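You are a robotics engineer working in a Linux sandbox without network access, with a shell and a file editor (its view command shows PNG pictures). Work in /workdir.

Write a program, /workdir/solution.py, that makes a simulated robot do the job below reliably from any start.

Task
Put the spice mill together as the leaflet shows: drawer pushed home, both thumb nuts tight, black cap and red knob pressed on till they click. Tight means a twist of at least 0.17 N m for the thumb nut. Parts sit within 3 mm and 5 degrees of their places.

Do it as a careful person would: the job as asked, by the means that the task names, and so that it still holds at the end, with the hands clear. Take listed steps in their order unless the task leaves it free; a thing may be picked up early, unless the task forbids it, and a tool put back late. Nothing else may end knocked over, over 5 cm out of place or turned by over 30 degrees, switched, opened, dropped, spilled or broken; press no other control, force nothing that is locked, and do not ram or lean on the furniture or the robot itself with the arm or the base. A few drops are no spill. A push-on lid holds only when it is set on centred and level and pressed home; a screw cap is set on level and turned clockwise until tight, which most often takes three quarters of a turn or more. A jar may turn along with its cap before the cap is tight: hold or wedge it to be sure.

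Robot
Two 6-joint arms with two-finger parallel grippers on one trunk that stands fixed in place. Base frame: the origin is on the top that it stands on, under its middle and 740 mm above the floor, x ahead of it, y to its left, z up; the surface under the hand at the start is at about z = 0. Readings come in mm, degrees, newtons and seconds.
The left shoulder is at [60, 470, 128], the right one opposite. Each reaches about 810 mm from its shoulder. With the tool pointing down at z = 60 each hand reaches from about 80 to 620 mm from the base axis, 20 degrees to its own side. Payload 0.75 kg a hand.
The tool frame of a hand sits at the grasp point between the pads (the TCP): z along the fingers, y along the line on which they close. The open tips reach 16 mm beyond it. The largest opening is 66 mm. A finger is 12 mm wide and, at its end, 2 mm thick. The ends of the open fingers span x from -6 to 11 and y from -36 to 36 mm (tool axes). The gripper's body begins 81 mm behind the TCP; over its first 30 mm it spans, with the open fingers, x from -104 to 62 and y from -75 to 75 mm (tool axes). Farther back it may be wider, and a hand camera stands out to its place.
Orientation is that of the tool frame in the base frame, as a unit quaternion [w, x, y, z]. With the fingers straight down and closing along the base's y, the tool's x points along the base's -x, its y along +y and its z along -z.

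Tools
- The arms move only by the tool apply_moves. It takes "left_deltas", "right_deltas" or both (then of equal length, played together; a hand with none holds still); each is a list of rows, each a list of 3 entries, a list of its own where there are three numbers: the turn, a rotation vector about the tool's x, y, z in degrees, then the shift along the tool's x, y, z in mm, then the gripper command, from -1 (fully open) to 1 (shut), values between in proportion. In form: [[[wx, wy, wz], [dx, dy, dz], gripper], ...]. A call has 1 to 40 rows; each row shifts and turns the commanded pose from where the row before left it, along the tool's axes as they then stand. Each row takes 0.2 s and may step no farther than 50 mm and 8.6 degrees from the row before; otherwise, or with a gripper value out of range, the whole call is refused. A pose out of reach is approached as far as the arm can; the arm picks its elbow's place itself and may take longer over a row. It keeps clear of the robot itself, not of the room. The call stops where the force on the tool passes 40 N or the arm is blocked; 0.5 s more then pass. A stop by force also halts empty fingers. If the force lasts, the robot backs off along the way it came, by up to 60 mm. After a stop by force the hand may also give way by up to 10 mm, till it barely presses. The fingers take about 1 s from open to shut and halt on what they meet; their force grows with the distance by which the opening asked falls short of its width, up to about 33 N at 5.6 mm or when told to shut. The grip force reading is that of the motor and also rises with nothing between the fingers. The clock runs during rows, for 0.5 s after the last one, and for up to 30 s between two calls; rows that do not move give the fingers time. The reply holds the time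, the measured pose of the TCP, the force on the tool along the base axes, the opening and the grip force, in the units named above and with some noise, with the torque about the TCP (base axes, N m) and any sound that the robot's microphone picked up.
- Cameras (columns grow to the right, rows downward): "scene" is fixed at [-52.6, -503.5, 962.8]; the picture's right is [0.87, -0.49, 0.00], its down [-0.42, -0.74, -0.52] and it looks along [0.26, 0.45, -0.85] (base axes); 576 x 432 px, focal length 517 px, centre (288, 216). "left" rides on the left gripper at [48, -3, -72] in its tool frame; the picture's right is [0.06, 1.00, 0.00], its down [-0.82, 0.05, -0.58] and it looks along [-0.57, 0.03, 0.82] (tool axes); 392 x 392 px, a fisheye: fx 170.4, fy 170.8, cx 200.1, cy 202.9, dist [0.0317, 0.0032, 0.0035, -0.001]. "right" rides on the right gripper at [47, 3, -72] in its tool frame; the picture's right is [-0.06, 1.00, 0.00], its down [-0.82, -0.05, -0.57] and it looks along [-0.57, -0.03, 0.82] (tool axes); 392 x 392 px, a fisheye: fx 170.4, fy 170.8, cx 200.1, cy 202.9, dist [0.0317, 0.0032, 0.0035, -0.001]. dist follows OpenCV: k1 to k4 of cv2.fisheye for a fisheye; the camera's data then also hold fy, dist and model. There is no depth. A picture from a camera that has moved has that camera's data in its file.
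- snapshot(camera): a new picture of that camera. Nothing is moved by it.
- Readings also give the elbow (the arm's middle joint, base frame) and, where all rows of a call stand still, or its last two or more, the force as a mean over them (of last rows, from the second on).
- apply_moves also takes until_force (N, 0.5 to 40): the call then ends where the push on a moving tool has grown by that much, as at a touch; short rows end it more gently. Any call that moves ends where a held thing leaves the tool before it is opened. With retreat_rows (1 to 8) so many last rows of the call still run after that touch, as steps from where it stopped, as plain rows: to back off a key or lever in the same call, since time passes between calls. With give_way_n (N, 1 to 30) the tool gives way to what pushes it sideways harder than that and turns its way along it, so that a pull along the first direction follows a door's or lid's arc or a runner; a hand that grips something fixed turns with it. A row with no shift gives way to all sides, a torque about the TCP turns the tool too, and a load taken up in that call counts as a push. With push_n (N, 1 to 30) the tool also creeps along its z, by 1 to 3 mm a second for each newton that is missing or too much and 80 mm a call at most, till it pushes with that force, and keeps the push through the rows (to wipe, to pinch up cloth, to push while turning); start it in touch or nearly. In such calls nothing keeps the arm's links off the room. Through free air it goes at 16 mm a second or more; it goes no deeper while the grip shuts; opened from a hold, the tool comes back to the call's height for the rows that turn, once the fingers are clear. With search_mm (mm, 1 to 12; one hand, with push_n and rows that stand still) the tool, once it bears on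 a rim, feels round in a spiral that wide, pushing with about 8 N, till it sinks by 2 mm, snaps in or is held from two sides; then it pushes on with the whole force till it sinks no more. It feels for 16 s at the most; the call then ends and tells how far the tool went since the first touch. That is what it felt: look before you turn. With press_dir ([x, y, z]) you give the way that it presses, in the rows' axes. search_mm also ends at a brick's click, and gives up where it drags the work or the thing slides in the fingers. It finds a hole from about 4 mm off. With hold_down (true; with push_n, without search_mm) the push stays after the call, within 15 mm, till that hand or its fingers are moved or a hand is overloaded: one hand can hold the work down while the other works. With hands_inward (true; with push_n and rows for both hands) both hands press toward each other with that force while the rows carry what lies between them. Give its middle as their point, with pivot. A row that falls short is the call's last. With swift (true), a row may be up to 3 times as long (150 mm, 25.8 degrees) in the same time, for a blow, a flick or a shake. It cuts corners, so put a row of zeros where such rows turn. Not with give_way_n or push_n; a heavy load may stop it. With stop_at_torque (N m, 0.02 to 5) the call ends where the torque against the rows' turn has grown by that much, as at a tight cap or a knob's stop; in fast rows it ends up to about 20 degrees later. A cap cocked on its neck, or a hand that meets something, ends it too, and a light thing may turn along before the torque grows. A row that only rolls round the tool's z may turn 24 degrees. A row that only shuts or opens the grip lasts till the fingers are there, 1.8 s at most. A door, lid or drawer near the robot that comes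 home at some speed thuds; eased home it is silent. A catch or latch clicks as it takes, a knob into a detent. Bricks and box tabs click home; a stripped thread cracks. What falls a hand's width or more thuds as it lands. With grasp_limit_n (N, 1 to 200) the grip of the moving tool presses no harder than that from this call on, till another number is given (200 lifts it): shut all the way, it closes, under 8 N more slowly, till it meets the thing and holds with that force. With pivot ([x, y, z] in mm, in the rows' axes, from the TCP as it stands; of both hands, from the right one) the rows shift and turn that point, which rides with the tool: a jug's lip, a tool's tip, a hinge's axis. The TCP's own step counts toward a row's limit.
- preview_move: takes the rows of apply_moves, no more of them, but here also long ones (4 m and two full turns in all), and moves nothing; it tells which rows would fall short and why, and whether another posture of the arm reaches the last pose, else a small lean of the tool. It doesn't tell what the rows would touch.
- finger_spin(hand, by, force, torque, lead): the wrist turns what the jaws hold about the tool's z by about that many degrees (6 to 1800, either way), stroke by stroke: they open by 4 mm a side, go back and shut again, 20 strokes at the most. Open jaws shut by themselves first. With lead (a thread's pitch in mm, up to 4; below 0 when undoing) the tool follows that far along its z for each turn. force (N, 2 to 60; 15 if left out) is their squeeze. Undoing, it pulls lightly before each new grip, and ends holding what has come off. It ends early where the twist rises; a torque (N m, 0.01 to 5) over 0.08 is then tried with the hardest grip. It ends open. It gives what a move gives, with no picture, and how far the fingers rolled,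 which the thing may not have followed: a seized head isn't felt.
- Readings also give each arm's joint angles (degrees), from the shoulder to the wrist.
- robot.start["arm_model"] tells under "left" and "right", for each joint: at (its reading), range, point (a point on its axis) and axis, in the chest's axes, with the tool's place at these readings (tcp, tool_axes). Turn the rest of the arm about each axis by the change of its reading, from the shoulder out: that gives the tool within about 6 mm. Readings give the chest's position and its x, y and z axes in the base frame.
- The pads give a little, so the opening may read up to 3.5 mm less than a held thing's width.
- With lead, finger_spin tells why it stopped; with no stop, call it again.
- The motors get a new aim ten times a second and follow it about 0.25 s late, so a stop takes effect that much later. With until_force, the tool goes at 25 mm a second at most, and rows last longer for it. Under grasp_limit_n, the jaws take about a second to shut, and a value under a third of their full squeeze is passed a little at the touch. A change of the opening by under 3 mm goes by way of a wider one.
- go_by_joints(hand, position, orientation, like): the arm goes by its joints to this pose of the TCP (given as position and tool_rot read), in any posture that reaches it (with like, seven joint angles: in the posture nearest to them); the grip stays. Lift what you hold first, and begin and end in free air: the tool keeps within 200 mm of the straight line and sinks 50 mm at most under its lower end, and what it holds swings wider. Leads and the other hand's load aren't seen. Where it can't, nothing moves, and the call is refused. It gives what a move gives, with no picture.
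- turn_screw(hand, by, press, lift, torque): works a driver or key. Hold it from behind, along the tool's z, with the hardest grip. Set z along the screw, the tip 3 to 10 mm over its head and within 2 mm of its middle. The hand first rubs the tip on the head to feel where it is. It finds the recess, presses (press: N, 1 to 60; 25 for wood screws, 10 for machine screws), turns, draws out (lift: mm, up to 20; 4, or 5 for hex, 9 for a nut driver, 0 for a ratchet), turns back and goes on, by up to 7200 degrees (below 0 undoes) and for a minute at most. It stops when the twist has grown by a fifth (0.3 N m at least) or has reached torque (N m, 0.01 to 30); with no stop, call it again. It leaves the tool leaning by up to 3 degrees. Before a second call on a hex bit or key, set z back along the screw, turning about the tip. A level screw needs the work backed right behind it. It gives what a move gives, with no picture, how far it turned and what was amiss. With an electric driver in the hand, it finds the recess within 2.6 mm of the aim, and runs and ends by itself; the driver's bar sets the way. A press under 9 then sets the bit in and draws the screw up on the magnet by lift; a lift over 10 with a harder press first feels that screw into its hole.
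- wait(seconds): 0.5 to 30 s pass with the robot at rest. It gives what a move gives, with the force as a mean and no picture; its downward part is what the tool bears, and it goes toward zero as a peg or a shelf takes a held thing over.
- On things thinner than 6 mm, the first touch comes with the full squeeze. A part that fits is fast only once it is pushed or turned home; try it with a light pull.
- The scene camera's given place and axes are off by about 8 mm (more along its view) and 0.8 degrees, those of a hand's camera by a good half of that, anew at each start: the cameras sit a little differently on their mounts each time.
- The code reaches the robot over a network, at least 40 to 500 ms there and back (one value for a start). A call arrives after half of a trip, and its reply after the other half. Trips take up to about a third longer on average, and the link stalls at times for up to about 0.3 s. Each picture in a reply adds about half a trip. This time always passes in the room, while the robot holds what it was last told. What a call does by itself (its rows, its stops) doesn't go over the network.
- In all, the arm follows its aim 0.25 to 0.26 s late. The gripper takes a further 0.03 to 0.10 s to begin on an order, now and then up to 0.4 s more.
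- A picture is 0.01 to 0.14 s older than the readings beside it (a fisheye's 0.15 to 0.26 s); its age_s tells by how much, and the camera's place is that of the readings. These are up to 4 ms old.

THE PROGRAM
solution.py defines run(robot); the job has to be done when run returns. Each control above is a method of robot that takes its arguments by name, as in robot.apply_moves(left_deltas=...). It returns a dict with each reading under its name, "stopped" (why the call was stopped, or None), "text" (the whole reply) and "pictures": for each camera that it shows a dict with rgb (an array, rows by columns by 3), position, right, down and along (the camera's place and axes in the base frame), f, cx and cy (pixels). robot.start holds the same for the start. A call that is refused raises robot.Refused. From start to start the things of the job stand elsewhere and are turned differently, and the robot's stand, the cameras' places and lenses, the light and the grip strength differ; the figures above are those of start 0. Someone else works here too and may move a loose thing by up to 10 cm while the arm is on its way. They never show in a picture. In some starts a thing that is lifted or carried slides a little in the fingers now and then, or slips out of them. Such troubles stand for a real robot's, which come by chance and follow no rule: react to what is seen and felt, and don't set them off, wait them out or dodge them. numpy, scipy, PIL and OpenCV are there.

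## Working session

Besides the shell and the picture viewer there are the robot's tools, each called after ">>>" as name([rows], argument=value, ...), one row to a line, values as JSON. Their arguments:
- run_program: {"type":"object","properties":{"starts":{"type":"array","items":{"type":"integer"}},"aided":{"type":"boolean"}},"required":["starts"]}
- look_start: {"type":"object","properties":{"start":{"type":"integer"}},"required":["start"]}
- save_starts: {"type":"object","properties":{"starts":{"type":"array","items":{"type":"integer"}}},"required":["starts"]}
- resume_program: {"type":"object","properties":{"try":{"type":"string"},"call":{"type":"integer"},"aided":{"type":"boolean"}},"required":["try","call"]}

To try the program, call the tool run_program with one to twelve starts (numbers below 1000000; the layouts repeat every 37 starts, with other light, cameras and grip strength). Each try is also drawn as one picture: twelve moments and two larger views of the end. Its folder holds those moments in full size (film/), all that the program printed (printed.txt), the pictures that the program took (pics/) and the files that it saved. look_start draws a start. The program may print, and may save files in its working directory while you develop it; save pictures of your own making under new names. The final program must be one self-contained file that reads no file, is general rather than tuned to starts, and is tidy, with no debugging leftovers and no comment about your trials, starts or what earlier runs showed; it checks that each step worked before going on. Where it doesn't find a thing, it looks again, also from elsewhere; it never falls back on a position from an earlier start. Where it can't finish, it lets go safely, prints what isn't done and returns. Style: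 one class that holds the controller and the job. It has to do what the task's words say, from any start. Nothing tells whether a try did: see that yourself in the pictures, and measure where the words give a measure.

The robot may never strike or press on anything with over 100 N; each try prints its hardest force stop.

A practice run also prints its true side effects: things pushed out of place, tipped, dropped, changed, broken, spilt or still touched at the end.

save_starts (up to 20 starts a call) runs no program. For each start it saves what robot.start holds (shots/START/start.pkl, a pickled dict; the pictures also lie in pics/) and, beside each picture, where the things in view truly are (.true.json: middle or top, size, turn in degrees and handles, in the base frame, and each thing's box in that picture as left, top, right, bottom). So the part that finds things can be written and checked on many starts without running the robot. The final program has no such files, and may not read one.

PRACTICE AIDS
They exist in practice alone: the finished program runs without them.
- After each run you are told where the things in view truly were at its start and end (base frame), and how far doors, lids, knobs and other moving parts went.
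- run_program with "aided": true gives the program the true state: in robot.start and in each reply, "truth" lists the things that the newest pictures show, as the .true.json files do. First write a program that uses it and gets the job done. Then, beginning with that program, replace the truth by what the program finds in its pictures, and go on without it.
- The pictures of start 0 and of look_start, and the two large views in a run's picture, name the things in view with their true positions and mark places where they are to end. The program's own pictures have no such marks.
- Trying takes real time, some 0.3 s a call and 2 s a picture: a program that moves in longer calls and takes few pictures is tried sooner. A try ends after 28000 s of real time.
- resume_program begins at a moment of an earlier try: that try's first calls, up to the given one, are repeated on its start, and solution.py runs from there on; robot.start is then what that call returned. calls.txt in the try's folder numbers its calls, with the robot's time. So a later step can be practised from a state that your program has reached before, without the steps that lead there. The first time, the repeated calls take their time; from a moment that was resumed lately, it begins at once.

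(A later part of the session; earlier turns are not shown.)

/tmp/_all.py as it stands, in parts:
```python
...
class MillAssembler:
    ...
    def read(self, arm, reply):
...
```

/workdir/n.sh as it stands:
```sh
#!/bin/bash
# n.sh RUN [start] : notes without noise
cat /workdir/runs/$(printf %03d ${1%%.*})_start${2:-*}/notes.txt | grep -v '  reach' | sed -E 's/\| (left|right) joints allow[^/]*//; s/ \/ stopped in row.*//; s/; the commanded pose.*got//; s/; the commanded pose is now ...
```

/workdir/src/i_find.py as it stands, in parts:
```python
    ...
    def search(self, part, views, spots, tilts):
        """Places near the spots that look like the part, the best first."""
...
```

>>> run_program(starts=[8,11,12,16,17,18], aided=true)

```text
start 8: the program ran to its end; ended at 1118 s after 679 calls; force stops 0; side effects: none; picture: runs/038_start8/film.png
truly, at the start (base frame, mm): spice mill body middle [324.0, 14.0, 74.0], turned -100.0 degrees; mill drawer middle [290.0, 182.0, 30.0], turned -42.0 degrees; ring burr middle [437.0, 166.0, 13.0], turned 113.0 degrees; burr spindle middle [415.0, 250.0, 67.0], turned -90.0 degrees; copper hopper middle [449.0, 330.0, 40.0], turned 164.0 degrees; mill bridge middle [355.0, 363.0, 29.0], turned -90.0 degrees; spacer collar middle [419.0, -298.0, 19.0], turned -118.0 degrees; mill crank middle [196.0, -133.0, 11.0], turned -79.0 degrees; thumb nut middle [231.0, -354.0, 7.0], turned -115.0 degrees; thumb nut middle [214.0, -232.0, 7.0], turned 59.0 degrees; spindle cap middle [457.0, -230.0, 8.0], turned 125.0 degrees; crank knob middle [278.0, -437.0, 18.0], turned 178.0 degrees; mill crank board middle [340.0, -260.0, 5.0], turned -90.0 degrees; mill works board middle [340.0,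 320.0, 12.0], turned -90.0 degrees; spice mill leaflet middle [612.0, -3.0, 133.0], turned -87.0 degrees
truly, at the end (base frame, mm): spice mill body middle [324.0, 14.0, 74.0], turned -100.0 degrees; mill drawer middle [336.0, 12.0, 33.0], turned -100.0 degrees; ring burr middle [352.0, 10.0, 80.0], turned 80.0 degrees; burr spindle middle [352.0, 10.0, 117.0], turned -92.0 degrees; copper hopper middle [352.0, 10.0, 104.0], turned -115.0 degrees; mill bridge middle [352.0, 9.0, 132.0], turned -100.0 degrees; spacer collar middle [419.0, -298.0, 19.0], turned -118.0 degrees; mill crank middle [196.0, -133.0, 11.0], turned -79.0 degrees; thumb nut middle [343.0, -18.0, 147.0], turned -177.0 degrees; thumb nut middle [214.0, -232.0, 7.0], turned 59.0 degrees; spindle cap middle [457.0, -230.0, 8.0], turned 125.0 degrees; crank knob middle [278.0, -437.0, 18.0], turned 178.0 degrees; mill works board middle [340.0, 320.0, 12.0], turned -90.0 degrees; mill crank board middle [340.0, -260.0, 5.0], turned -90.0 degrees; lemon curd jar middle [30.0, 675.0, 26.0], turned -90.0 degrees
Stopped, because the thumb nut is nowhere to be seen.
Not done: thumb nut, thumb nut, spacer, crank, red knob, black cap.

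start 11: the program ran to its end; ended at 1386 s after 773 calls; force stops 0; side effects: none; picture: runs/038_start11/film.png
truly, at the start (base frame, mm): spice mill body middle [350.0, 7.0, 74.0], turned -65.0 degrees; mill drawer middle [225.0, 165.0, 18.0], turned 88.0 degrees; ring burr middle [207.0, 445.0, 17.0], turned -56.0 degrees; burr spindle middle [415.0, 250.0, 67.0], turned -90.0 degrees; copper hopper middle [196.0, 358.0, 23.0], turned 166.0 degrees; mill bridge middle [355.0, 363.0, 29.0], turned -90.0 degrees; spacer collar middle [305.0, -128.0, 9.0], turned -146.0 degrees; mill crank middle [245.0, -403.0, 11.0], turned -32.0 degrees; thumb nut middle [267.0, -250.0, 17.0], turned 19.0 degrees; thumb nut middle [325.0, -418.0, 7.0], turned -163.0 degrees; spindle cap middle [448.0, -223.0, 8.0], turned -101.0 degrees; crank knob middle [292.0, -300.0, 28.0], turned 13.0 degrees; mill crank board middle [340.0, -260.0, 5.0], turned -90.0 degrees; spice mill leaflet middle [592.0, -46.0, 133.0], turned -90.0 degrees; mill works board middle [340.0, 320.0, 12.0], turned -90.0 degrees
truly, at the end (base frame, mm): spice mill body middle [350.0, 6.0, 74.0], turned -65.0 degrees; mill drawer middle [361.0, 11.0, 33.0], turned -66.0 degrees; ring burr middle [376.0, 18.0, 80.0], turned 25.0 degrees; burr spindle middle [375.0, 18.0, 117.0], turned -61.0 degrees; copper hopper middle [375.0, 18.0, 104.0], turned -68.0 degrees; mill bridge middle [375.0, 18.0, 132.0], turned -65.0 degrees; spacer collar middle [375.0, 18.0, 144.0], turned 98.0 degrees; mill crank middle [390.0, -13.0, 163.0], turned -63.0 degrees; thumb nut middle [358.0, 56.0, 142.0], turned 99.0 degrees; thumb nut middle [393.0, -20.0, 146.0], turned -161.0 degrees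; spindle cap middle [375.0, 18.0, 176.0], turned -23.0 degrees; crank knob middle [407.0, -45.0, 176.0], turned -53.0 degrees; shipping label middle [245.0, 620.0, 75.0], turned -90.0 degrees; label feeder middle [271.0, 620.0, 38.0], turned -90.0 degrees; mill works board middle [340.0, 320.0, 12.0], turned -90.0 degrees; mill crank board middle [340.0, -260.0, 5.0], turned -90.0 degrees
The spice mill is put together.

start 12: the program ran to its end; ended at 1039 s after 669 calls; force stops 0; side effects: none; picture: runs/038_start12/film.png
truly, at the start (base frame, mm): spice mill body middle [310.0, 118.0, 74.0], turned 87.0 degrees; mill drawer middle [242.0, 274.0, 35.0], turned 26.0 degrees; ring burr middle [273.0, 507.0, 17.0], turned 133.0 degrees; burr spindle middle [370.0, 293.0, 67.0], turned -93.0 degrees; copper hopper middle [127.0, 271.0, 23.0], turned -146.0 degrees; mill bridge middle [316.0, 409.0, 29.0], turned -93.0 degrees; spacer collar middle [223.0, -227.0, 9.0], turned 150.0 degrees; mill crank middle [358.0, -314.0, 21.0], turned 52.0 degrees; thumb nut middle [284.0, -72.0, 7.0], turned 33.0 degrees; thumb nut middle [134.0, -47.0, 7.0], turned 108.0 degrees; spindle cap middle [228.0, -77.0, 8.0], turned -103.0 degrees; crank knob middle [105.0, -182.0, 18.0], turned -91.0 degrees; spice mill leaflet middle [537.0, 131.0, 133.0], turned -91.0 degrees; mill crank board middle [345.0, -232.0, 5.0], turned -86.0 degrees; mill works board middle [299.0, 366.0, 12.0], turned -93.0 degrees
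truly, at the end (base frame, mm): spice mill body middle [310.0, 118.0, 74.0], turned 87.0 degrees; mill drawer middle [299.0, 120.0, 33.0], turned 86.0 degrees; ring burr middle [282.0, 120.0, 80.0], turned 86.0 degrees; burr spindle middle [283.0, 120.0, 117.0], turned -95.0 degrees; copper hopper middle [282.0, 120.0, 104.0], turned -162.0 degrees; mill bridge middle [283.0, 119.0, 132.0], turned 87.0 degrees; spacer collar middle [223.0, -227.0, 9.0], turned 150.0 degrees; mill crank middle [358.0, -314.0, 21.0], turned 52.0 degrees; thumb nut middle [284.0, -72.0, 7.0], turned 33.0 degrees; thumb nut middle [2.0, 201.0, 7.0], turned -7.0 degrees; spindle cap middle [228.0, -77.0, 8.0], turned -103.0 degrees; crank knob middle [105.0, -182.0, 18.0], turned -91.0 degrees; mill works board middle [299.0, 366.0, 12.0], turned -93.0 degrees; shipping label middle [195.0, 670.0, 75.0], turned -90.0 degrees; label feeder middle [221.0, 670.0, 38.0], turned -90.0 degrees; mill crank board middle [345.0, -232.0, 5.0], turned -86.0 degrees
Stopped, because the thumb nut is nowhere to be seen.
Not done: thumb nut, thumb nut, spacer, crank, red knob, black cap.

start 16: the program ran to its end; ended at 1099 s after 551 calls; force stops 0; side effects: none; picture: runs/038_start16/film.png
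truly, at the start (base frame, mm): spice mill body middle [232.0, 82.0, 74.0], turned -96.0 degrees; mill drawer middle [153.0, 254.0, 35.0], turned 120.0 degrees; ring burr middle [269.0, 210.0, 13.0], turned 115.0 degrees; burr spindle middle [315.0, 300.0, 67.0], turned -90.0 degrees; copper hopper middle [392.0, 414.0, 27.0], turned 102.0 degrees; mill bridge middle [255.0, 413.0, 29.0], turned -90.0 degrees; spacer collar middle [194.0, -277.0, 19.0], turned -31.0 degrees; mill crank middle [150.0, -139.0, 21.0], turned 178.0 degrees; thumb nut middle [368.0, -37.0, 7.0], turned -133.0 degrees; thumb nut middle [290.0, -32.0, 7.0], turned 69.0 degrees; spindle cap middle [239.0, -189.0, 18.0], turned 172.0 degrees; crank knob middle [338.0, -131.0, 18.0], turned 44.0 degrees; spice mill leaflet middle [514.0, 59.0, 133.0], turned -89.0 degrees; mill crank board middle [197.0, -209.0, 5.0], turned -125.0 degrees; mill works board middle [240.0, 370.0, 12.0], turned -90.0 degrees
truly, at the end (base frame, mm): spice mill body middle [232.0, 82.0, 74.0], turned -96.0 degrees; mill drawer middle [243.0, 80.0, 33.0], turned -97.0 degrees; ring burr middle [254.0, 82.0, 89.0], turned -179.0 degrees; burr spindle middle [315.0, 300.0, 67.0], turned -90.0 degrees; copper hopper middle [392.0, 414.0, 27.0], turned 102.0 degrees; mill bridge middle [255.0, 413.0, 29.0], turned -90.0 degrees; spacer collar middle [194.0, -277.0, 19.0], turned -31.0 degrees; mill crank middle [150.0, -139.0, 21.0], turned 178.0 degrees; thumb nut middle [368.0, -37.0, 7.0], turned -133.0 degrees; thumb nut middle [290.0, -32.0, 7.0], turned 69.0 degrees; spindle cap middle [239.0, -189.0, 18.0], turned 172.0 degrees; crank knob middle [338.0, -131.0, 18.0], turned 44.0 degrees; mill works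 board middle [240.0, 370.0, 12.0], turned -90.0 degrees; shipping label middle [145.0, 670.0, 75.0], turned -90.0 degrees; label feeder middle [171.0, 670.0, 38.0], turned -90.0 degrees; mill crank board middle [197.0, -209.0, 5.0], turned -125.0 degrees
truly, parts that move: second window handle turns from 0 (shut) to 90 (open) degrees: 0 at the start, 0 to 0 on the way, 0 at the end
Stopped, because the ring burr is nowhere to be seen.
Not done: ring burr, spindle, hopper, bridge, thumb nut, thumb nut, spacer, crank, red knob, black cap.

start 17: the program ran to its end; ended at 1490 s after 840 calls; force stops 0; side effects: none; picture: runs/038_start17/film.png
truly, at the start (base frame, mm): spice mill body middle [227.0, 12.0, 74.0], turned -14.0 degrees; mill drawer middle [262.0, 190.0, 18.0], turned 59.0 degrees; ring burr middle [388.0, 442.0, 13.0], turned 105.0 degrees; burr spindle middle [315.0, 300.0, 67.0], turned -90.0 degrees; copper hopper middle [217.0, 518.0, 23.0], turned -98.0 degrees; mill bridge middle [255.0, 413.0, 29.0], turned -90.0 degrees; spacer collar middle [275.0, -354.0, 9.0], turned 147.0 degrees; mill crank middle [371.0, 1.0, 11.0], turned -79.0 degrees; thumb nut middle [89.0, -13.0, 7.0], turned -176.0 degrees; thumb nut middle [233.0, -250.0, 17.0], turned 148.0 degrees; spindle cap middle [237.0, -357.0, 8.0], turned 146.0 degrees; crank knob middle [297.0, -148.0, 28.0], turned -158.0 degrees; spice mill leaflet middle [513.0, 99.0, 133.0], turned -90.0 degrees; mill crank board middle [240.0, -210.0, 5.0], turned -90.0 degrees; mill works board middle [240.0, 370.0, 12.0], turned -90.0 degrees
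truly, at the end (base frame, mm): spice mill body middle [227.0, 13.0, 74.0], turned -14.0 degrees; mill drawer middle [230.0, 24.0, 33.0], turned -14.0 degrees; ring burr middle [234.0, 39.0, 80.0], turned 76.0 degrees; burr spindle middle [234.0, 39.0, 117.0], turned -101.0 degrees; copper hopper middle [234.0, 38.0, 104.0], turned 102.0 degrees; mill bridge middle [234.0, 39.0, 131.0], turned 167.0 degrees; spacer collar middle [235.0, 38.0, 144.0], turned 73.0 degrees; mill crank middle [269.0, 31.0, 161.0], turned -11.0 degrees; thumb nut middle [274.0, 29.0, 142.0], turned 169.0 degrees; thumb nut middle [193.0, 49.0, 142.0], turned -27.0 degrees; spindle cap middle [236.0, 38.0, 176.0], turned 17.0 degrees; crank knob middle [305.0, 24.0, 171.0], turned -138.0 degrees; mill works board middle [240.0, 370.0, 12.0], turned -90.0 degrees; mill crank board middle [240.0, -209.0, 5.0], turned -90.0 degrees
truly, parts that move: second window handle turns from 0 (shut) to 90 (open) degrees: 0 at the start, 0 to 0 on the way, 0 at the end
The spice mill is put together.

start 18: the program ran to its end; ended at 1121 s after 714 calls; force stops 0; side effects: none; picture: runs/038_start18/film.png
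truly, at the start (base frame, mm): spice mill body middle [348.0, 145.0, 74.0], turned -94.0 degrees; mill drawer middle [255.0, 469.0, 35.0], turned -88.0 degrees; ring burr middle [183.0, 244.0, 13.0], turned 97.0 degrees; burr spindle middle [415.0, 300.0, 67.0], turned -90.0 degrees; copper hopper middle [480.0, 497.0, 23.0], turned -13.0 degrees; mill bridge middle [355.0, 413.0, 29.0], turned -90.0 degrees; spacer collar middle [197.0, -177.0, 9.0], turned 69.0 degrees; mill crank middle [381.0, -145.0, 21.0], turned -33.0 degrees; thumb nut middle [486.0, -188.0, 7.0], turned 34.0 degrees; thumb nut middle [209.0, 21.0, 7.0], turned -106.0 degrees; spindle cap middle [272.0, -190.0, 18.0], turned -53.0 degrees; crank knob middle [463.0, 29.0, 18.0], turned 29.0 degrees; mill works board middle [340.0, 370.0, 12.0], turned -90.0 degrees; mill crank board middle [344.0, -191.0, 5.0], turned -88.0 degrees; spice mill leaflet middle [609.0, 123.0, 133.0], turned -89.0 degrees; shipping label middle [245.0, 670.0, 75.0], turned -90.0 degrees
truly, at the end (base frame, mm): spice mill body middle [350.0, 146.0, 74.0], turned -95.0 degrees; mill drawer middle [361.0, 145.0, 33.0], turned -96.0 degrees; ring burr middle [377.0, 144.0, 80.0], turned 85.0 degrees; burr spindle middle [377.0, 144.0, 117.0], turned -4.0 degrees; copper hopper middle [377.0, 143.0, 104.0], turned -98.0 degrees; mill bridge middle [377.0, 145.0, 132.0], turned 85.0 degrees; spacer collar middle [378.0, 144.0, 144.0], turned 34.0 degrees; mill crank middle [375.0, 111.0, 163.0], turned -95.0 degrees; thumb nut middle [373.0, 102.0, 146.0], turned 100.0 degrees; thumb nut middle [381.0, 186.0, 142.0], turned 81.0 degrees; spindle cap middle [377.0, 144.0, 176.0], turned 25.0 degrees; crank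 knob middle [372.0, 75.0, 176.0], turned 86.0 degrees; mill works board middle [340.0, 370.0, 12.0], turned -90.0 degrees; label feeder middle [271.0, 670.0, 38.0], turned -90.0 degrees; mill crank board middle [346.0, -191.0, 5.0], turned -89.0 degrees
The spice mill is put together.
```

```bash
cd /workdir && for s in 8 11 12 16 17 18; do echo "--- $s"; ./n.sh 38 $s | grep -E "TROUBLE|END" | cut -c1-110; done
```

```text
--- 8
356 p110 582s TROUBLE the thumb nut is not on the mill
423 p140 696s TROUBLE the thumb nut is nowhere to be seen
464 p158 761s TROUBLE the thumb nut is nowhere to be seen
501 p175 814s TROUBLE the thumb nut is nowhere to be seen
546 p195 885s TROUBLE the thumb nut is nowhere to be seen
588 p214 958s TROUBLE the thumb nut is nowhere to be seen
627 p232 1019s TROUBLE the thumb nut is nowhere to be seen
676 p254 1108s TROUBLE the thumb nut is nowhere to be seen
END t 1118.3 cpu 120 real 994 in calls 801 MB 506
--- 11
146 p54 289s TROUBLE the fingers came down on something
595 p144 1070s TROUBLE the crank slipped out of the fingers
686 p171 1248s TROUBLE the red knob is no longer there
END t 1385.4 cpu 117 real 1355 in calls 1170 MB 482
--- 12
307 p97 479s TROUBLE the thumb nut slipped out of the fingers
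364 p122 563s TROUBLE the thumb nut is nowhere to be seen
420 p146 654s TROUBLE the thumb nut is nowhere to be seen
472 p168 738s TROUBLE the thumb nut is nowhere to be seen
522 p190 817s TROUBLE the thumb nut is nowhere to be seen
569 p210 887s TROUBLE the thumb nut is nowhere to be seen
616 p231 958s TROUBLE the thumb nut is nowhere to be seen
666 p253 1032s TROUBLE the thumb nut is nowhere to be seen
END t 1039.2 cpu 129 real 936 in calls 725 MB 485
--- 16
101 p43 227s TROUBLE the drawer slipped out of the fingers
177 p63 354s TROUBLE the ring burr slipped out of the fingers
200 p69 396s TROUBLE the ring burr slipped out of the fingers
272 p102 532s TROUBLE the ring burr is nowhere to be seen
328 p128 650s TROUBLE the ring burr is nowhere to be seen
384 p153 764s TROUBLE the ring burr is nowhere to be seen
440 p179 872s TROUBLE the ring burr is nowhere to be seen
496 p204 987s TROUBLE the ring burr is nowhere to be seen
548 p227 1093s TROUBLE the ring burr is nowhere to be seen
END t 1098.9 cpu 177 real 954 in calls 698 MB 482
--- 17
693 p172 1238s TROUBLE the black cap is not on the mill
END t 1490.0 cpu 106 real 1490 in calls 1311 MB 482
--- 18
221 p78 342s TROUBLE the bridge slipped out of the fingers
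END t 1120.7 cpu 104 real 1143 in calls 969 MB 1147
```

```bash
cd /workdir && W=170 ./n.sh 38 11 | awk '/===== thumb nut/{f=1} /===== spacer/{f=0} f' | grep -vE "recentre" | awk '/stroke/{c++; if(c%1==0)print; next} {print}' | head -120
```

```text
===== thumb nut
305 p97 516s plan 1.98 right True -20.00
309 p98 524s thumb nut check 0.69 @[ 330.4 -419.7 6.3] t1.9 err[ 5. -2. -1.] T0
313 p99 529s thumb nut check 0.61 @[ 330.7 -419.7 6.5] t2.1 err[ 6. -2. -0.] T0
314 p99 531s close_in [-0.35 -0.46 0.37]
316 p100 532s thumb nut check 0.47 @[ 330.5 -419.4 7.2] t2.6 err[ 6. -1. 0.] T0
317 p100 534s thumb nut shut 23.80 @[ 330.5 -419.4 7.2] t2.6 err[ 6. -1. 0.] T0
319 p101 536s thumb nut held 0.54 held[ 3.3 -0.1 10.3] ax[21.2 -0. ] 
321 p102 541s thumb nut measure 0.49 0.36 [ 1.75 1.53 25.29] [-1.79 0.1 -0.16] held[ 3. -0. 11.9] ax[22.2 0.2] true[ 39.4 2.7 168. ] y141 t3
325 p103 546s thumb nut measure 0.50 0.36 [ 0.05 -0.08 -0.45] [-0.13 -0.04 -0.03] held[ 3. 0. 11.8] ax[22.3 0.3] true[ 41.7 0.5 158. ] y142 t4
327 p104 548s thumb nut measure 0.53 0.36 [-0.34 -0.1 -0.18] [0.04 0.1 0.07] held[ 3.1 -0.1 11.7] ax[22.2 0.2] true[ 41.7 0.5 148. ] y142 t0
331 p105 553s thumb nut inspect 0.65 [-0.16 -0.05 4.47 -0.13 0.01 -0. ] true[ 41.7 0.5 148. ] y142 t0
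331 p105 553s stance 4.62 right [-0.09 0.11 -0.99] [ 0.64 -0.76 -0.14]
341 p107 569s straddle [-0.16 -1.26 16.16]
348 p108 578s straddle [ 0.67 -0.54 19.02]
349 p108 580s close_in [ 0.16 -1.3 -2.87]
352 p108 586s stroke 120.00 False 24.10 [ 0.72 -0.91 2.17]
358 p109 594s thumb nut inspect 0.52 [ 0.08 -0.28 0.44 -0.44 0.79 0.02] true[ 41.7 0.5 148. ] y16 t0
361 p109 602s stroke 48 False 23.30 [ 0.35 -0.04 0.94]
363 p109 609s stroke 48 False 22.30 [0.87 0.02 2.56]
366 p109 617s stroke 48 False 22.10 [-0.8 -0.4 -4.58]
370 p109 626s stroke 48 False 22.00 [ 0.43 -0.15 -3.86]
373 p109 634s stroke 48 False 22.30 [-0.47 -0.69 -0.31]
375 p109 640s stroke 48 False 22.50 [-0.96 -1.13 2.2 ]
377 p109 646s stroke 48 False 22.40 [-0.72 -0.99 0.59]
379 p109 653s stroke 48 False 22.40 [-1.35 -1.16 0.43]
381 p109 659s stroke 48 False 22.20 [-2.59 -1.6 -1.13]
383 p109 665s stroke 48 False 22.10 [-0.57 -0.86 2.03]
386 p109 674s stroke 48 False 22.40 [-0.52 -0.89 -1.75]
389 p109 682s stroke 48 False 22.20 [ 1.36 -0.23 2.56]
393 p109 691s stroke 48 False 22.30 [ 0.15 -0.63 -2.74]
396 p109 698s stroke 48 False 22.30 [ 0.17 -1.14 -0.4 ]
398 p109 704s stroke 48 False 22.10 [-0.63 -1.18 0.81]
400 p109 711s stroke 48 False 22.40 [-0.57 -1.41 1.32]
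402 p109 717s stroke 48 False 22.40 [-0.3 -1.2 0.94]
404 p109 724s stroke 48 False 22.30 [-0.7 -1.22 3.01]
408 p110 728s thumb nut inspect 0.58 [ 0.07 -0.02 1.22 0.75 0.42 0.05] true[ 41.7 0.5 146. ] y-96 t0
CHECKPOINT 6 408
===== thumb nut
408 p110 728s plan 3.44 right True -30.00
411 p111 734s thumb nut check 0.34 @[ 269.1 -250. 17.1] t2.4 err[ 2. -0. 0.] T0
415 p112 738s thumb nut check 0.41 @[ 269.1 -249.7 17.1] t2.2 err[2. 0. 0.] T0
416 p112 740s close_in [-0.2 -0.33 1.41]
418 p113 741s thumb nut check 0.44 @[ 269.1 -249.8 16.4] t2.2 err[ 2. 0. -1.] T0
419 p113 743s thumb nut shut 22.80 @[ 269.1 -249.8 16.4] t2.2 err[ 2. 0. -1.] T0
421 p114 745s thumb nut held 0.34 held[ 3.1 0.1 12.3] ax[28.6 0.7] true[ 41.7 0.5 146. ] y-96 t0
423 p115 750s thumb nut measure 0.43 0.46 [ 1.03 0.95 30.47] [1.95 0.7 0.85] held[ 3.8 -0. 11.2] ax[30.4 0.7] true[-42.8 1.3 174. ] y-158 t2 true[ 41.7 0.5 146. ] y-96 t0
428 p116 757s thumb nut measure 0.43 0.45 [0.4 0.39 1.44] [ 0.34 0.16 -0.16] held[ 3.8 -0.1 11.3] ax[30.6 0.6] true[-41.9 0.9 161. ] y-159 t4 true[ 41.7 0.5 146. ] y-96 t
430 p117 759s thumb nut measure 0.46 0.46 [1.34 0.23 3.78] [-0.74 0.2 0.43] held[ 3.8 -0. 11.1] ax[30.6 0.3] true[-42.8 1.3 153. ] y-158 t3 true[ 41.7 0.5 146. ] y-96 t0
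 call 431 {'push_n': 8, 'search_mm': 3} STOP r2: it sank and bears again, or is held from two sides / the right tool went since the first touch: [-0.1, -0.5, -4.5]
433 p118 766s thumb nut measure 0.45 0.44 [ 0.33 -0.02 -1.6 ] [-1.02 -0.26 -0.12] held[ 3.8 -0. 11.2] ax[30.5 0.1] true[-41.9 0.9 148. ] y-157 t0 true[ 41.7 0.5 146. ] y-
437 p119 770s thumb nut inspect 0.60 [ 0.1 -0.05 4.46 0.24 0. -0. ] true[-41.9 0.9 148. ] y-157 t0 true[ 41.7 0.5 146. ] y-96 t0
437 p119 770s stance 3.33 left [ 0.07 -0. -1. ] [-1. 0. -0.07]
448 p121 792s straddle [-0.12 -0.38 16.08]
449 p121 795s close_in [0.46 0.57 4.2 ]
450 p121 796s close_in [-0.23 0.71 -0.18]
453 p121 801s stroke 120.00 False 23.00 [ 0.31 -2.1 -0.22]
456 p122 804s thumb nut inspect 0.42 [-2.15 -0.14 5.64 -0.11 -1.14 0.12] true[-41.9 0.9 148. ] y98 t0 true[ 41.7 0.5 146. ] y-96 t0
459 p122 811s stroke 120.00 False 23.90 [ 2.5 -1.57 -0.57]
461 p122 817s stroke 120.00 False 22.90 [ 1.54 -3.11 -0.66]
463 p122 822s stroke 120.00 False 22.90 [ 2.03 -2.49 -0.63]
465 p122 828s stroke 120.00 False 23.90 [ 1.99 -2.51 -0.43]
467 p122 834s stroke 120.00 False 23.20 [ 0.69 -5.28 -0.04]
471 p123 838s thumb nut inspect 0.36 [-0.52 -0.06 0.89 0.19 -0. -0.01] true[-41.9 0.9 147. ] y-123 t0 true[ 41.7 0.5 146. ] y-96 t0
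473 p123 844s stroke 120.00 False 24.30 [ 2.23 -2.1 0.54]
475 p123 850s stroke 120.00 False 22.70 [ 2.14 -2.52 1.06]
477 p123 855s stroke 120.00 False 23.40 [ 2.03 -3.08 1.13]
479 p123 860s stroke 120.00 False 23.90 [ 1.92 -3.08 1.18]
481 p123 867s stroke 120.00 False 22.50 [ 0.8 -5.26 1.06]
485 p124 871s thumb nut inspect 0.41 [-1.3 0.06 1.77 0.24 -0.94 0.17] true[-41.9 0.9 145. ] y21 t0 true[ 41.7 0.5 146. ] y-96 t0
487 p124 876s stroke 120.00 False 22.90 [-1.01 -6.52 0.26]
491 p125 880s thumb nut inspect 0.40 [-0.89 -0.02 1.34 -0.11 -1.48 0.26] true[-41.9 0.9 145. ] y-58 t0 true[ 41.7 0.5 146. ] y-96 t0
493 p125 886s stroke 120.00 False 22.80 [ 1.57 -1.15 -2.3 ]
495 p125 891s stroke 120.00 False 24.20 [ 1.94 0.01 -3.21]
498 p125 898s stroke 120.00 False 22.80 [ 1.43 -1.37 2.5 ]
501 p125 905s stroke 120.00 False 23.00 [ 0.21 -3.08 -1.74]
505 p126 909s thumb nut inspect 0.37 [-0.07 0.04 0.32 0.4 -0.9 0.78] true[-41.9 0.9 143. ] y-170 t0 true[ 41.7 0.5 146. ] y-96 t0
507 p126 916s stroke 48 False 22.20 [-0.5 -1. 0.43]
509 p126 922s stroke 48 False 21.90 [ 0.22 -0.97 1.01]
511 p126 928s stroke 48 False 22.00 [ 0.4 -0.73 1.05]
513 p126 935s stroke 48 False 22.20 [ 0.68 -0.72 1.58]
515 p126 941s stroke 48 False 22.20 [ 0.54 -0.72 1.38]
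517 p126 948s stroke 48 False 22.20 [ 0.53 -0.68 1.48]
519 p126 954s stroke 48 False 22.20 [ 0.3 -0.84 2.03]
521 p126 960s stroke 48 False 22.20 [ 0.43 -0.69 2.13]
 call 523 {'stop_at_torque': 0.25, 'grasp_limit_n': 200} STOP r8: the torque grew by the amount asked
523 p126 966s stroke 48 True 22.20 [ 0.75 -0.4 2.39]
526 p127 968s thumb nut inspect 0.37 [ 0.19 0.02 -0.05 0.39 -0.94 -0.02] true[-41.9 0.9 142. ] y166 t0 true[ 41.7 0.5 146. ] y-96 t0
 call 528 {'stop_at_torque': 0.25, 'grasp_limit_n': 200} STOP r9: the torque grew by the amount asked
528 p127 973s stroke 48 True 21.90 [0.24 0.19 1.27]
531 p128 975s thumb nut inspect 0.34 [ 0.2 -0.03 -0.17 0.4 -0.4 -0.02] true[-41.9 0.9 142. ] y165 t0 true[ 41.7 0.5 146. ] y-96 t0
 call 533 {'stop_at_torque': 0.25, 'grasp_limit_n': 200} STOP r9: the torque grew by the amount asked
533 p128 981s stroke 48 True 22.30 [ 0.14 -0.34 0.92]
536 p129 983s thumb nut inspect 0.35 [ 0.27 -0.02 -0.21 0.76 -0.7 -0.01] true[-41.9 0.9 142. ] y164 t0 true[ 41.7 0.5 146. ] y-96 t0
539 p130 986s thumb nut inspect 0.44 [ 0.3 0.05 -0.59 0.22 -0.22 -0.04] true[-41.9 0.9 142. ] y164 t0 true[ 41.7 0.5 146. ] y-96 t0
CHECKPOINT 7 539
```

```bash
cd /workdir && cat sh.py | head -40; python3 sh.py 38.11 105,108,109,110,122,123 400 3 1
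```

```text
"""sh.py RUN idxs [size] [cols] [crop] : logged pictures with the fitted outlines"""
from off import *
d=load(sys.argv[1]); idx=eval(sys.argv[2]); size=int(sys.argv[3]) if sys.argv[3:] else 500; cols=int(sys.argv[4]) if sys.argv[4:] else 3
crop=eval(sys.argv[5]) if sys.argv[5:] else (60,50,340,330); ims=[]
for i in idx:
    l=d['log'][i]; v=prepare(l['pic'])
    sh=[(globals()[k],p) for k,p in l.get('shapes',[]) if norm(p[:3,3])<330 and p[2,3]>0] if not sys.argv[6:] else []
    im=draw(v,sh,crop=crop,size=size); cv2.putText(im,f"{i} {l['tag']}",(3,14),0,.5,(0,255,255)); ims.append(im)
mont(ims,cols)Traceback (most recent call last):
  File "/workdir/sh.py", line 8, in <module>
    im=draw(v,sh,crop=crop,size=size); cv2.putText(im,f"{i} {l['tag']}",(3,14),0,.5,(0,255,255)); ims.append(im)
  File "/workdir/off.py", line 30, in draw
    if size: sc=size/max(crop[2]-crop[0],crop[3]-crop[1])
                         ~~~~^^^
TypeError: 'int' object is not subscriptable
```

```bash
cd /workdir && W=150 ./n.sh 38 18 | awk '/===== thumb nut/{f=1} /===== spacer/{f=0} f' | grep -E "inspect|=====|call|straddle|close_in" ; echo; W=190 ./n.sh 38 8 | awk '/===== thumb nut/{f=1} f' | head -40 | tail -32
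```

```text
===== thumb nut
292 p95 433s close_in [ 0.45 0.42 -1.08]
320 p102 478s close_in [-0.35 0.24 0.34]
345 p110 508s thumb nut inspect 0.41 [ 1.28 -0.12 6.52 0.32 0.5 0.05] true[ 41.2 0.4 148. ] y22 t0
352 p112 516s straddle [ 0.33 -0.07 17.97]
353 p112 518s close_in [ 0.83 0.58 -0.53]
359 p113 526s thumb nut inspect 0.43 [ 0.47 -0.22 0.51 -0.15 -0.25 -0. ] true[ 41.2 0.4 148. ] y-98 t0
402 p114 640s thumb nut inspect 0.59 [ 0.26 -0.47 1.64 0.2 0.92 0.02] true[ 41.2 0.4 146. ] y-165 t0
===== thumb nut
410 p116 653s close_in [ 1.18 0.91 -0.48]
 call 422 {'until_force': np.float64(10.157134776977378)} STOP r4: FORCE
 call 424 {'push_n': 8, 'search_mm': 3} STOP r2: it sank and bears again, or is held from two sides / the left tool went since the first touch: [-0.6,
430 p123 684s thumb nut inspect 0.42 [-0.45 0.06 4.41 0.28 0.97 -0.14] true[ 41.2 -0.6 146. ] y-165 t0 true[-42. -0.4 148. ] y-159 t0
443 p125 704s straddle [-0.45 0.98 16.85]
444 p125 706s close_in [ 0. -0.77 1.84]
445 p125 707s close_in [-0.32 -0.8 -1.19]
451 p126 714s thumb nut inspect 0.43 [-2.05 0.17 3.23 -0.23 -0.69 -0.14] true[ 41.2 -0.6 146. ] y-165 t0 true[-42. -0.4 148. ] y98 t0
466 p127 743s thumb nut inspect 0.45 [-1.78 0.03 2.15 -0.81 0.6 -0. ] true[ 41.2 -0.6 146. ] y-165 t0 true[-42. -0.4 147. ] y-126 t0
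481 p128 774s thumb nut inspect 0.43 [-1.1 0.17 1.62 0.14 0.23 -0.01] true[ 41.8 -0.8 146. ] y-165 t0 true[-42.5 -0.1 145. ] y112 t0
497 p129 805s thumb nut inspect 0.46 [ 0.14 0.05 -0.15 0.14 1.07 0.05] true[ 41.8 -0.8 146. ] y-165 t0 true[-42.5 -0.1 144. ] y-82 t0
 call 521 {'stop_at_torque': 0.25, 'grasp_limit_n': 200} STOP r4: the torque grew by the amount asked
524 p130 874s thumb nut inspect 0.41 [-0.1 0.02 -0.01 -0.3 0.2 0.02] true[ 41.8 -0.8 146. ] y-165 t0 true[-42.5 -0.1 142. ] y179 t0
 call 527 {'stop_at_torque': 0.25, 'grasp_limit_n': 200} STOP r5: the torque grew by the amount asked
530 p131 880s thumb nut inspect 0.40 [-0.17 -0.04 -0.11 -1.19 1.31 0.01] true[ 41.8 -0.8 146. ] y-165 t0 true[-42.5 -0.1 142. ] y177 t0
 call 532 {'stop_at_torque': 0.25, 'grasp_limit_n': 200} STOP r5: the torque grew by the amount asked
535 p132 885s thumb nut inspect 0.42 [-0.07 0.01 -0.09 -0.96 0.18 0.06] true[ 41.8 -0.8 146. ] y-165 t0 true[-42.5 -0.1 142. ] y176 t0
538 p133 888s thumb nut inspect 0.50 [ 0.01 0.12 -0.31 -0.01 -0.09 0.02] true[ 41.8 -0.8 146. ] y-165 t0 true[-42.5 -0.1 142. ] y176 t0

324 p102 530s thumb nut measure 0.30 0.33 [ 1.11 -0.47 28.77] [ 4.41 -2.06 0.28] held[ 2.6 -0.1 11.4] ax[16.8 0.2] true[ 40. -1.1 173. ] y-142 t5
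328 p103 535s thumb nut measure 0.29 0.36 [ 0.32 -0.99 -0.42] [ 0.21 -0.11 0.18] held[ 2.7 -0.2 11.3] ax[17.1 0.2] true[ 39.9 -0.2 160. ] y-142 t9
338 p104 550s thumb nut measure 0.28 0.35 [ 0.17 -0.69 -1.6 ] [ 0.21 -0.31 0.12] held[ 2.7 -0.2 11.3] ax[17.2 0.2] true[ 39.9 -0.2 158. ] y-142 t10
342 p105 555s thumb nut measure 0.29 0.34 [-0.84 -0.26 0.72] [ 0.07 -0.03 0.17] held[ 2.7 -0.2 11.3] ax[17.3 0.2] true[ 39.7 0.8 161. ] y-142 t10
344 p106 557s thumb nut measure 0.35 0.34 [-1.47 -1.74 5.74] [-1.34 0.87 0.03] held[ 3.6 -0.1 9.6] ax[16.7 0.4] true[ 38.7 0.6 155. ] y-143 t4
 call 345 {'push_n': 8, 'search_mm': 3} STOP r2: it sank and bears again, or is held from two sides / the right tool went since the first touch: [-1.1, 3.5, -10.8]
347 p107 566s wide 0.24 0.31 0.35
347 p107 566s thumb nut measure 0.31 0.36 [-3.86 -7.2 -2.32] [-2.32 1.18 0.42] held[6.7 0.2 7.6] ax[15.9 0.5] true[ 33.9 -1.2 150. ] y-132 t51
351 p108 571s thumb nut inspect 0.06 [ 0.06 -0.2 1.04 0.05 0.04 -0. ] true[ 28.2 -3.2 147. ] y-77 t90
354 p109 578s thumb nut inspect 0.04 [ 0.49 -0.24 -1.13 0.16 0.19 -0.01] true[ 28.2 -3.2 147. ] y-77 t90
356 p110 582s thumb nut inspect 0.04 [ 0.96 -0.15 -2.58 -0.02 0.44 -0.01] true[ 28.2 -3.2 147. ] y-77 t90
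356 p110 582s TROUBLE the thumb nut is not on the mill
===== thumb nut
360 p111 588s thumb nut first -0.08 @[353.6 -35.4 24.5] t129.5 err[ 11. -17. -122.] T90
366 p114 598s thumb nut first 0.08 @[303.9 -7.7 22.2] t47.2 err[ -39. 10. -125.] T90
368 p115 603s thumb nut second 0.03 @[305.4 -6.7 21.6] t45.7 err[ -38. 11. -125.] T90
370 p116 608s thumb nut first 0.11 @[312.4 36.3 23.8] t49.3 err[ -31. 54. -123.] T90
372 p117 611s thumb nut second 0.09 @[313.3 38.8 23.6] t57.3 err[ -30. 57. -123.] T90
410 p134 667s thumb nut first 0.08 @[353.2 381.5 23.9] t74.4 err[ 10. 399. -123.] T90
412 p135 673s thumb nut second 0.02 @[353. 380.7 26.3] t74.7 err[ 10. 399. -121.] T90
414 p136 677s thumb nut first 0.04 @[355.4 340.5 25.7] t102.1 err[ 12. 358. -121.] T90
417 p137 688s thumb nut first 0.17 @[315.3 46.7 24.8] t90.1 err[ -28. 65. -122.] T90
419 p138 691s thumb nut second 0.09 @[314.3 40.3 19.6] t43.9 err[ -29. 58. -127.] T90
421 p139 693s thumb nut first 0.18 @[300. -1.6 31.5] t113.0 err[ -43. 16. -116.] T90
423 p140 696s thumb nut second 0.11 @[303.2 -2.8 22.4] t125.4 err[ -40. 15. -125.] T90
423 p140 696s TROUBLE the thumb nut is nowhere to be seen
===== thumb nut
462 p157 756s thumb nut first 0.14 @[310.7 37.3 21.9] t15.2 err[ -32. 55. -125.] T90
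464 p158 761s thumb nut second 0.08 @[311. 37.9 19.4] t7.9 err[ -32. 56. -128.] T90
464 p158 761s TROUBLE the thumb nut is nowhere to be seen
===== thumb nut
501 p175 814s thumb nut first 0.05 @[300.7 0.4 23.5] t104.5 err[ -42. 18. -124.] T90
```

```bash
cd /workdir && python3 sh.py 38.11 105,108,109,110,122,123 420 3
```

```text
(no output)
```

View /workdir/v/a.png

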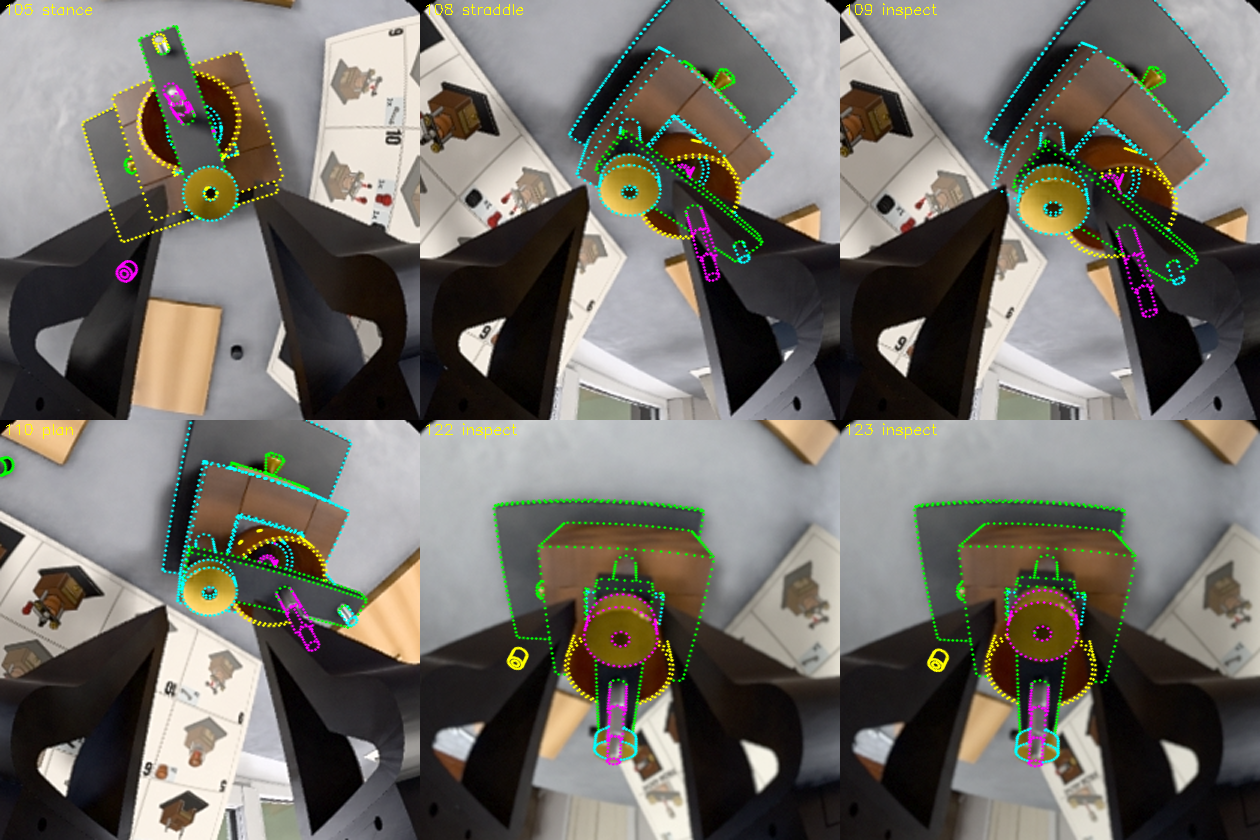

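```bash
cd /workdir && python3 - <<'EOF'
import glob,re
for f in sorted(glob.glob('runs/03[3-8]_*/notes.txt')):
    t=open(f).read()
    for seg in t.split('=====')[1:]:
        if not seg.startswith(' thumb') : continue
        s=''
        for l in seg.split('\n'):
            m=re.search(r'stroke (\S+) (\S+) (\S+)',l)
            if m: s+={(1,0):'o',(1,1):'O',(0,0):'x',(0,1):'X'}[float(m[1])>100,m[2]=='True']
        if s: print(f[5:17].ljust(13),s)
EOF
```

```text
033_start0/n  oooooooooooooooooo
033_start0/n  o
033_start0/n  ox
033_start0/n  oooooooooooooooooooo
033_start0/n  x
033_start3/n  ooooooooooooooooooox
033_start3/n  ooooooooooooooooooox
033_start5/n  oooooooooooooooox
034_start1/n  oooooooooo
034_start1/n  ooo
034_start1/n  ooooo
034_start1/n  ooooooooooooooooooox
034_start10/  ooooooooooooooooooox
034_start10/  oooooooooooooooooox
034_start10/  x
034_start10/  x
034_start10/  o
034_start6/n  ooooooooooooooooooox
034_start6/n  x
034_start6/n  oooooooooooooooooox
034_start6/n  x
034_start7/n  o
034_start7/n  o
034_start7/n  o
034_start7/n  o
034_start7/n  o
034_start7/n  o
034_start7/n  o
034_start7/n  oTraceback (most recent call last):
  File "<stdin>", line 9, in <module>
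ValueError: could not convert string to float: 'False'
```

```bash
cd /workdir && W=190 ./n.sh 38 8 | awk '/===== thumb nut/{f=1} f' | head -9;  W=190 ./n.sh 38 8 | grep -E "thumb nut (first|second)" | head -6; python3 sh.py 38.8 97,99,100,101,102,103,105,106 315 4
```

```text
===== thumb nut
308 p97 506s plan 1.47 right True -10.00
312 p98 514s thumb nut check 0.49 @[ 234.8 -355.2 5.5] t0.8 err[ 4. -1. -1.] T0
316 p99 518s thumb nut check 0.45 @[ 234.9 -354.9 7. ] t1.8 err[ 4. -1. -0.] T0
317 p99 520s close_in [ 0.44 -1.34 -0.19]
319 p100 522s thumb nut check 0.35 @[ 234.8 -355. 7.7] t2.5 err[ 4. -1. 1.] T0
320 p100 523s thumb nut shut 22.40 @[ 234.8 -355. 7.7] t2.5 err[ 4. -1. 1.] T0
322 p101 525s thumb nut held 0.32 held[ 3.8 -0.3 9.6] ax[12.9 0.2] 
324 p102 530s thumb nut measure 0.30 0.33 [ 1.11 -0.47 28.77] [ 4.41 -2.06 0.28] held[ 2.6 -0.1 11.4] ax[16.8 0.2] true[ 40. -1.1 173. ] y-142 t5
69 p30 152s thumb nut first 0.43 @[ 217.4 -234.7 5.5] t22.2 err[ 3. -3. -1.] T0
71 p31 157s thumb nut second 0.34 @[ 216.6 -232.3 7.2] t4.5 err[ 3. -0. 0.] T0
91 p40 201s thumb nut first 0.56 @[ 231.8 -353.1 5.6] t21.7 err[ 1. 1. -1.] T0
93 p41 206s thumb nut second 0.51 @[ 234.2 -354.7 7. ] t0.6 err[ 3. -1. 0.] T0
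360 p111 588s thumb nut first -0.08 @[353.6 -35.4 24.5] t129.5 err[ 11. -17. -122.] T90
366 p114 598s thumb nut first 0.08 @[303.9 -7.7 22.2] t47.2 err[ -39. 10. -125.] T90
```

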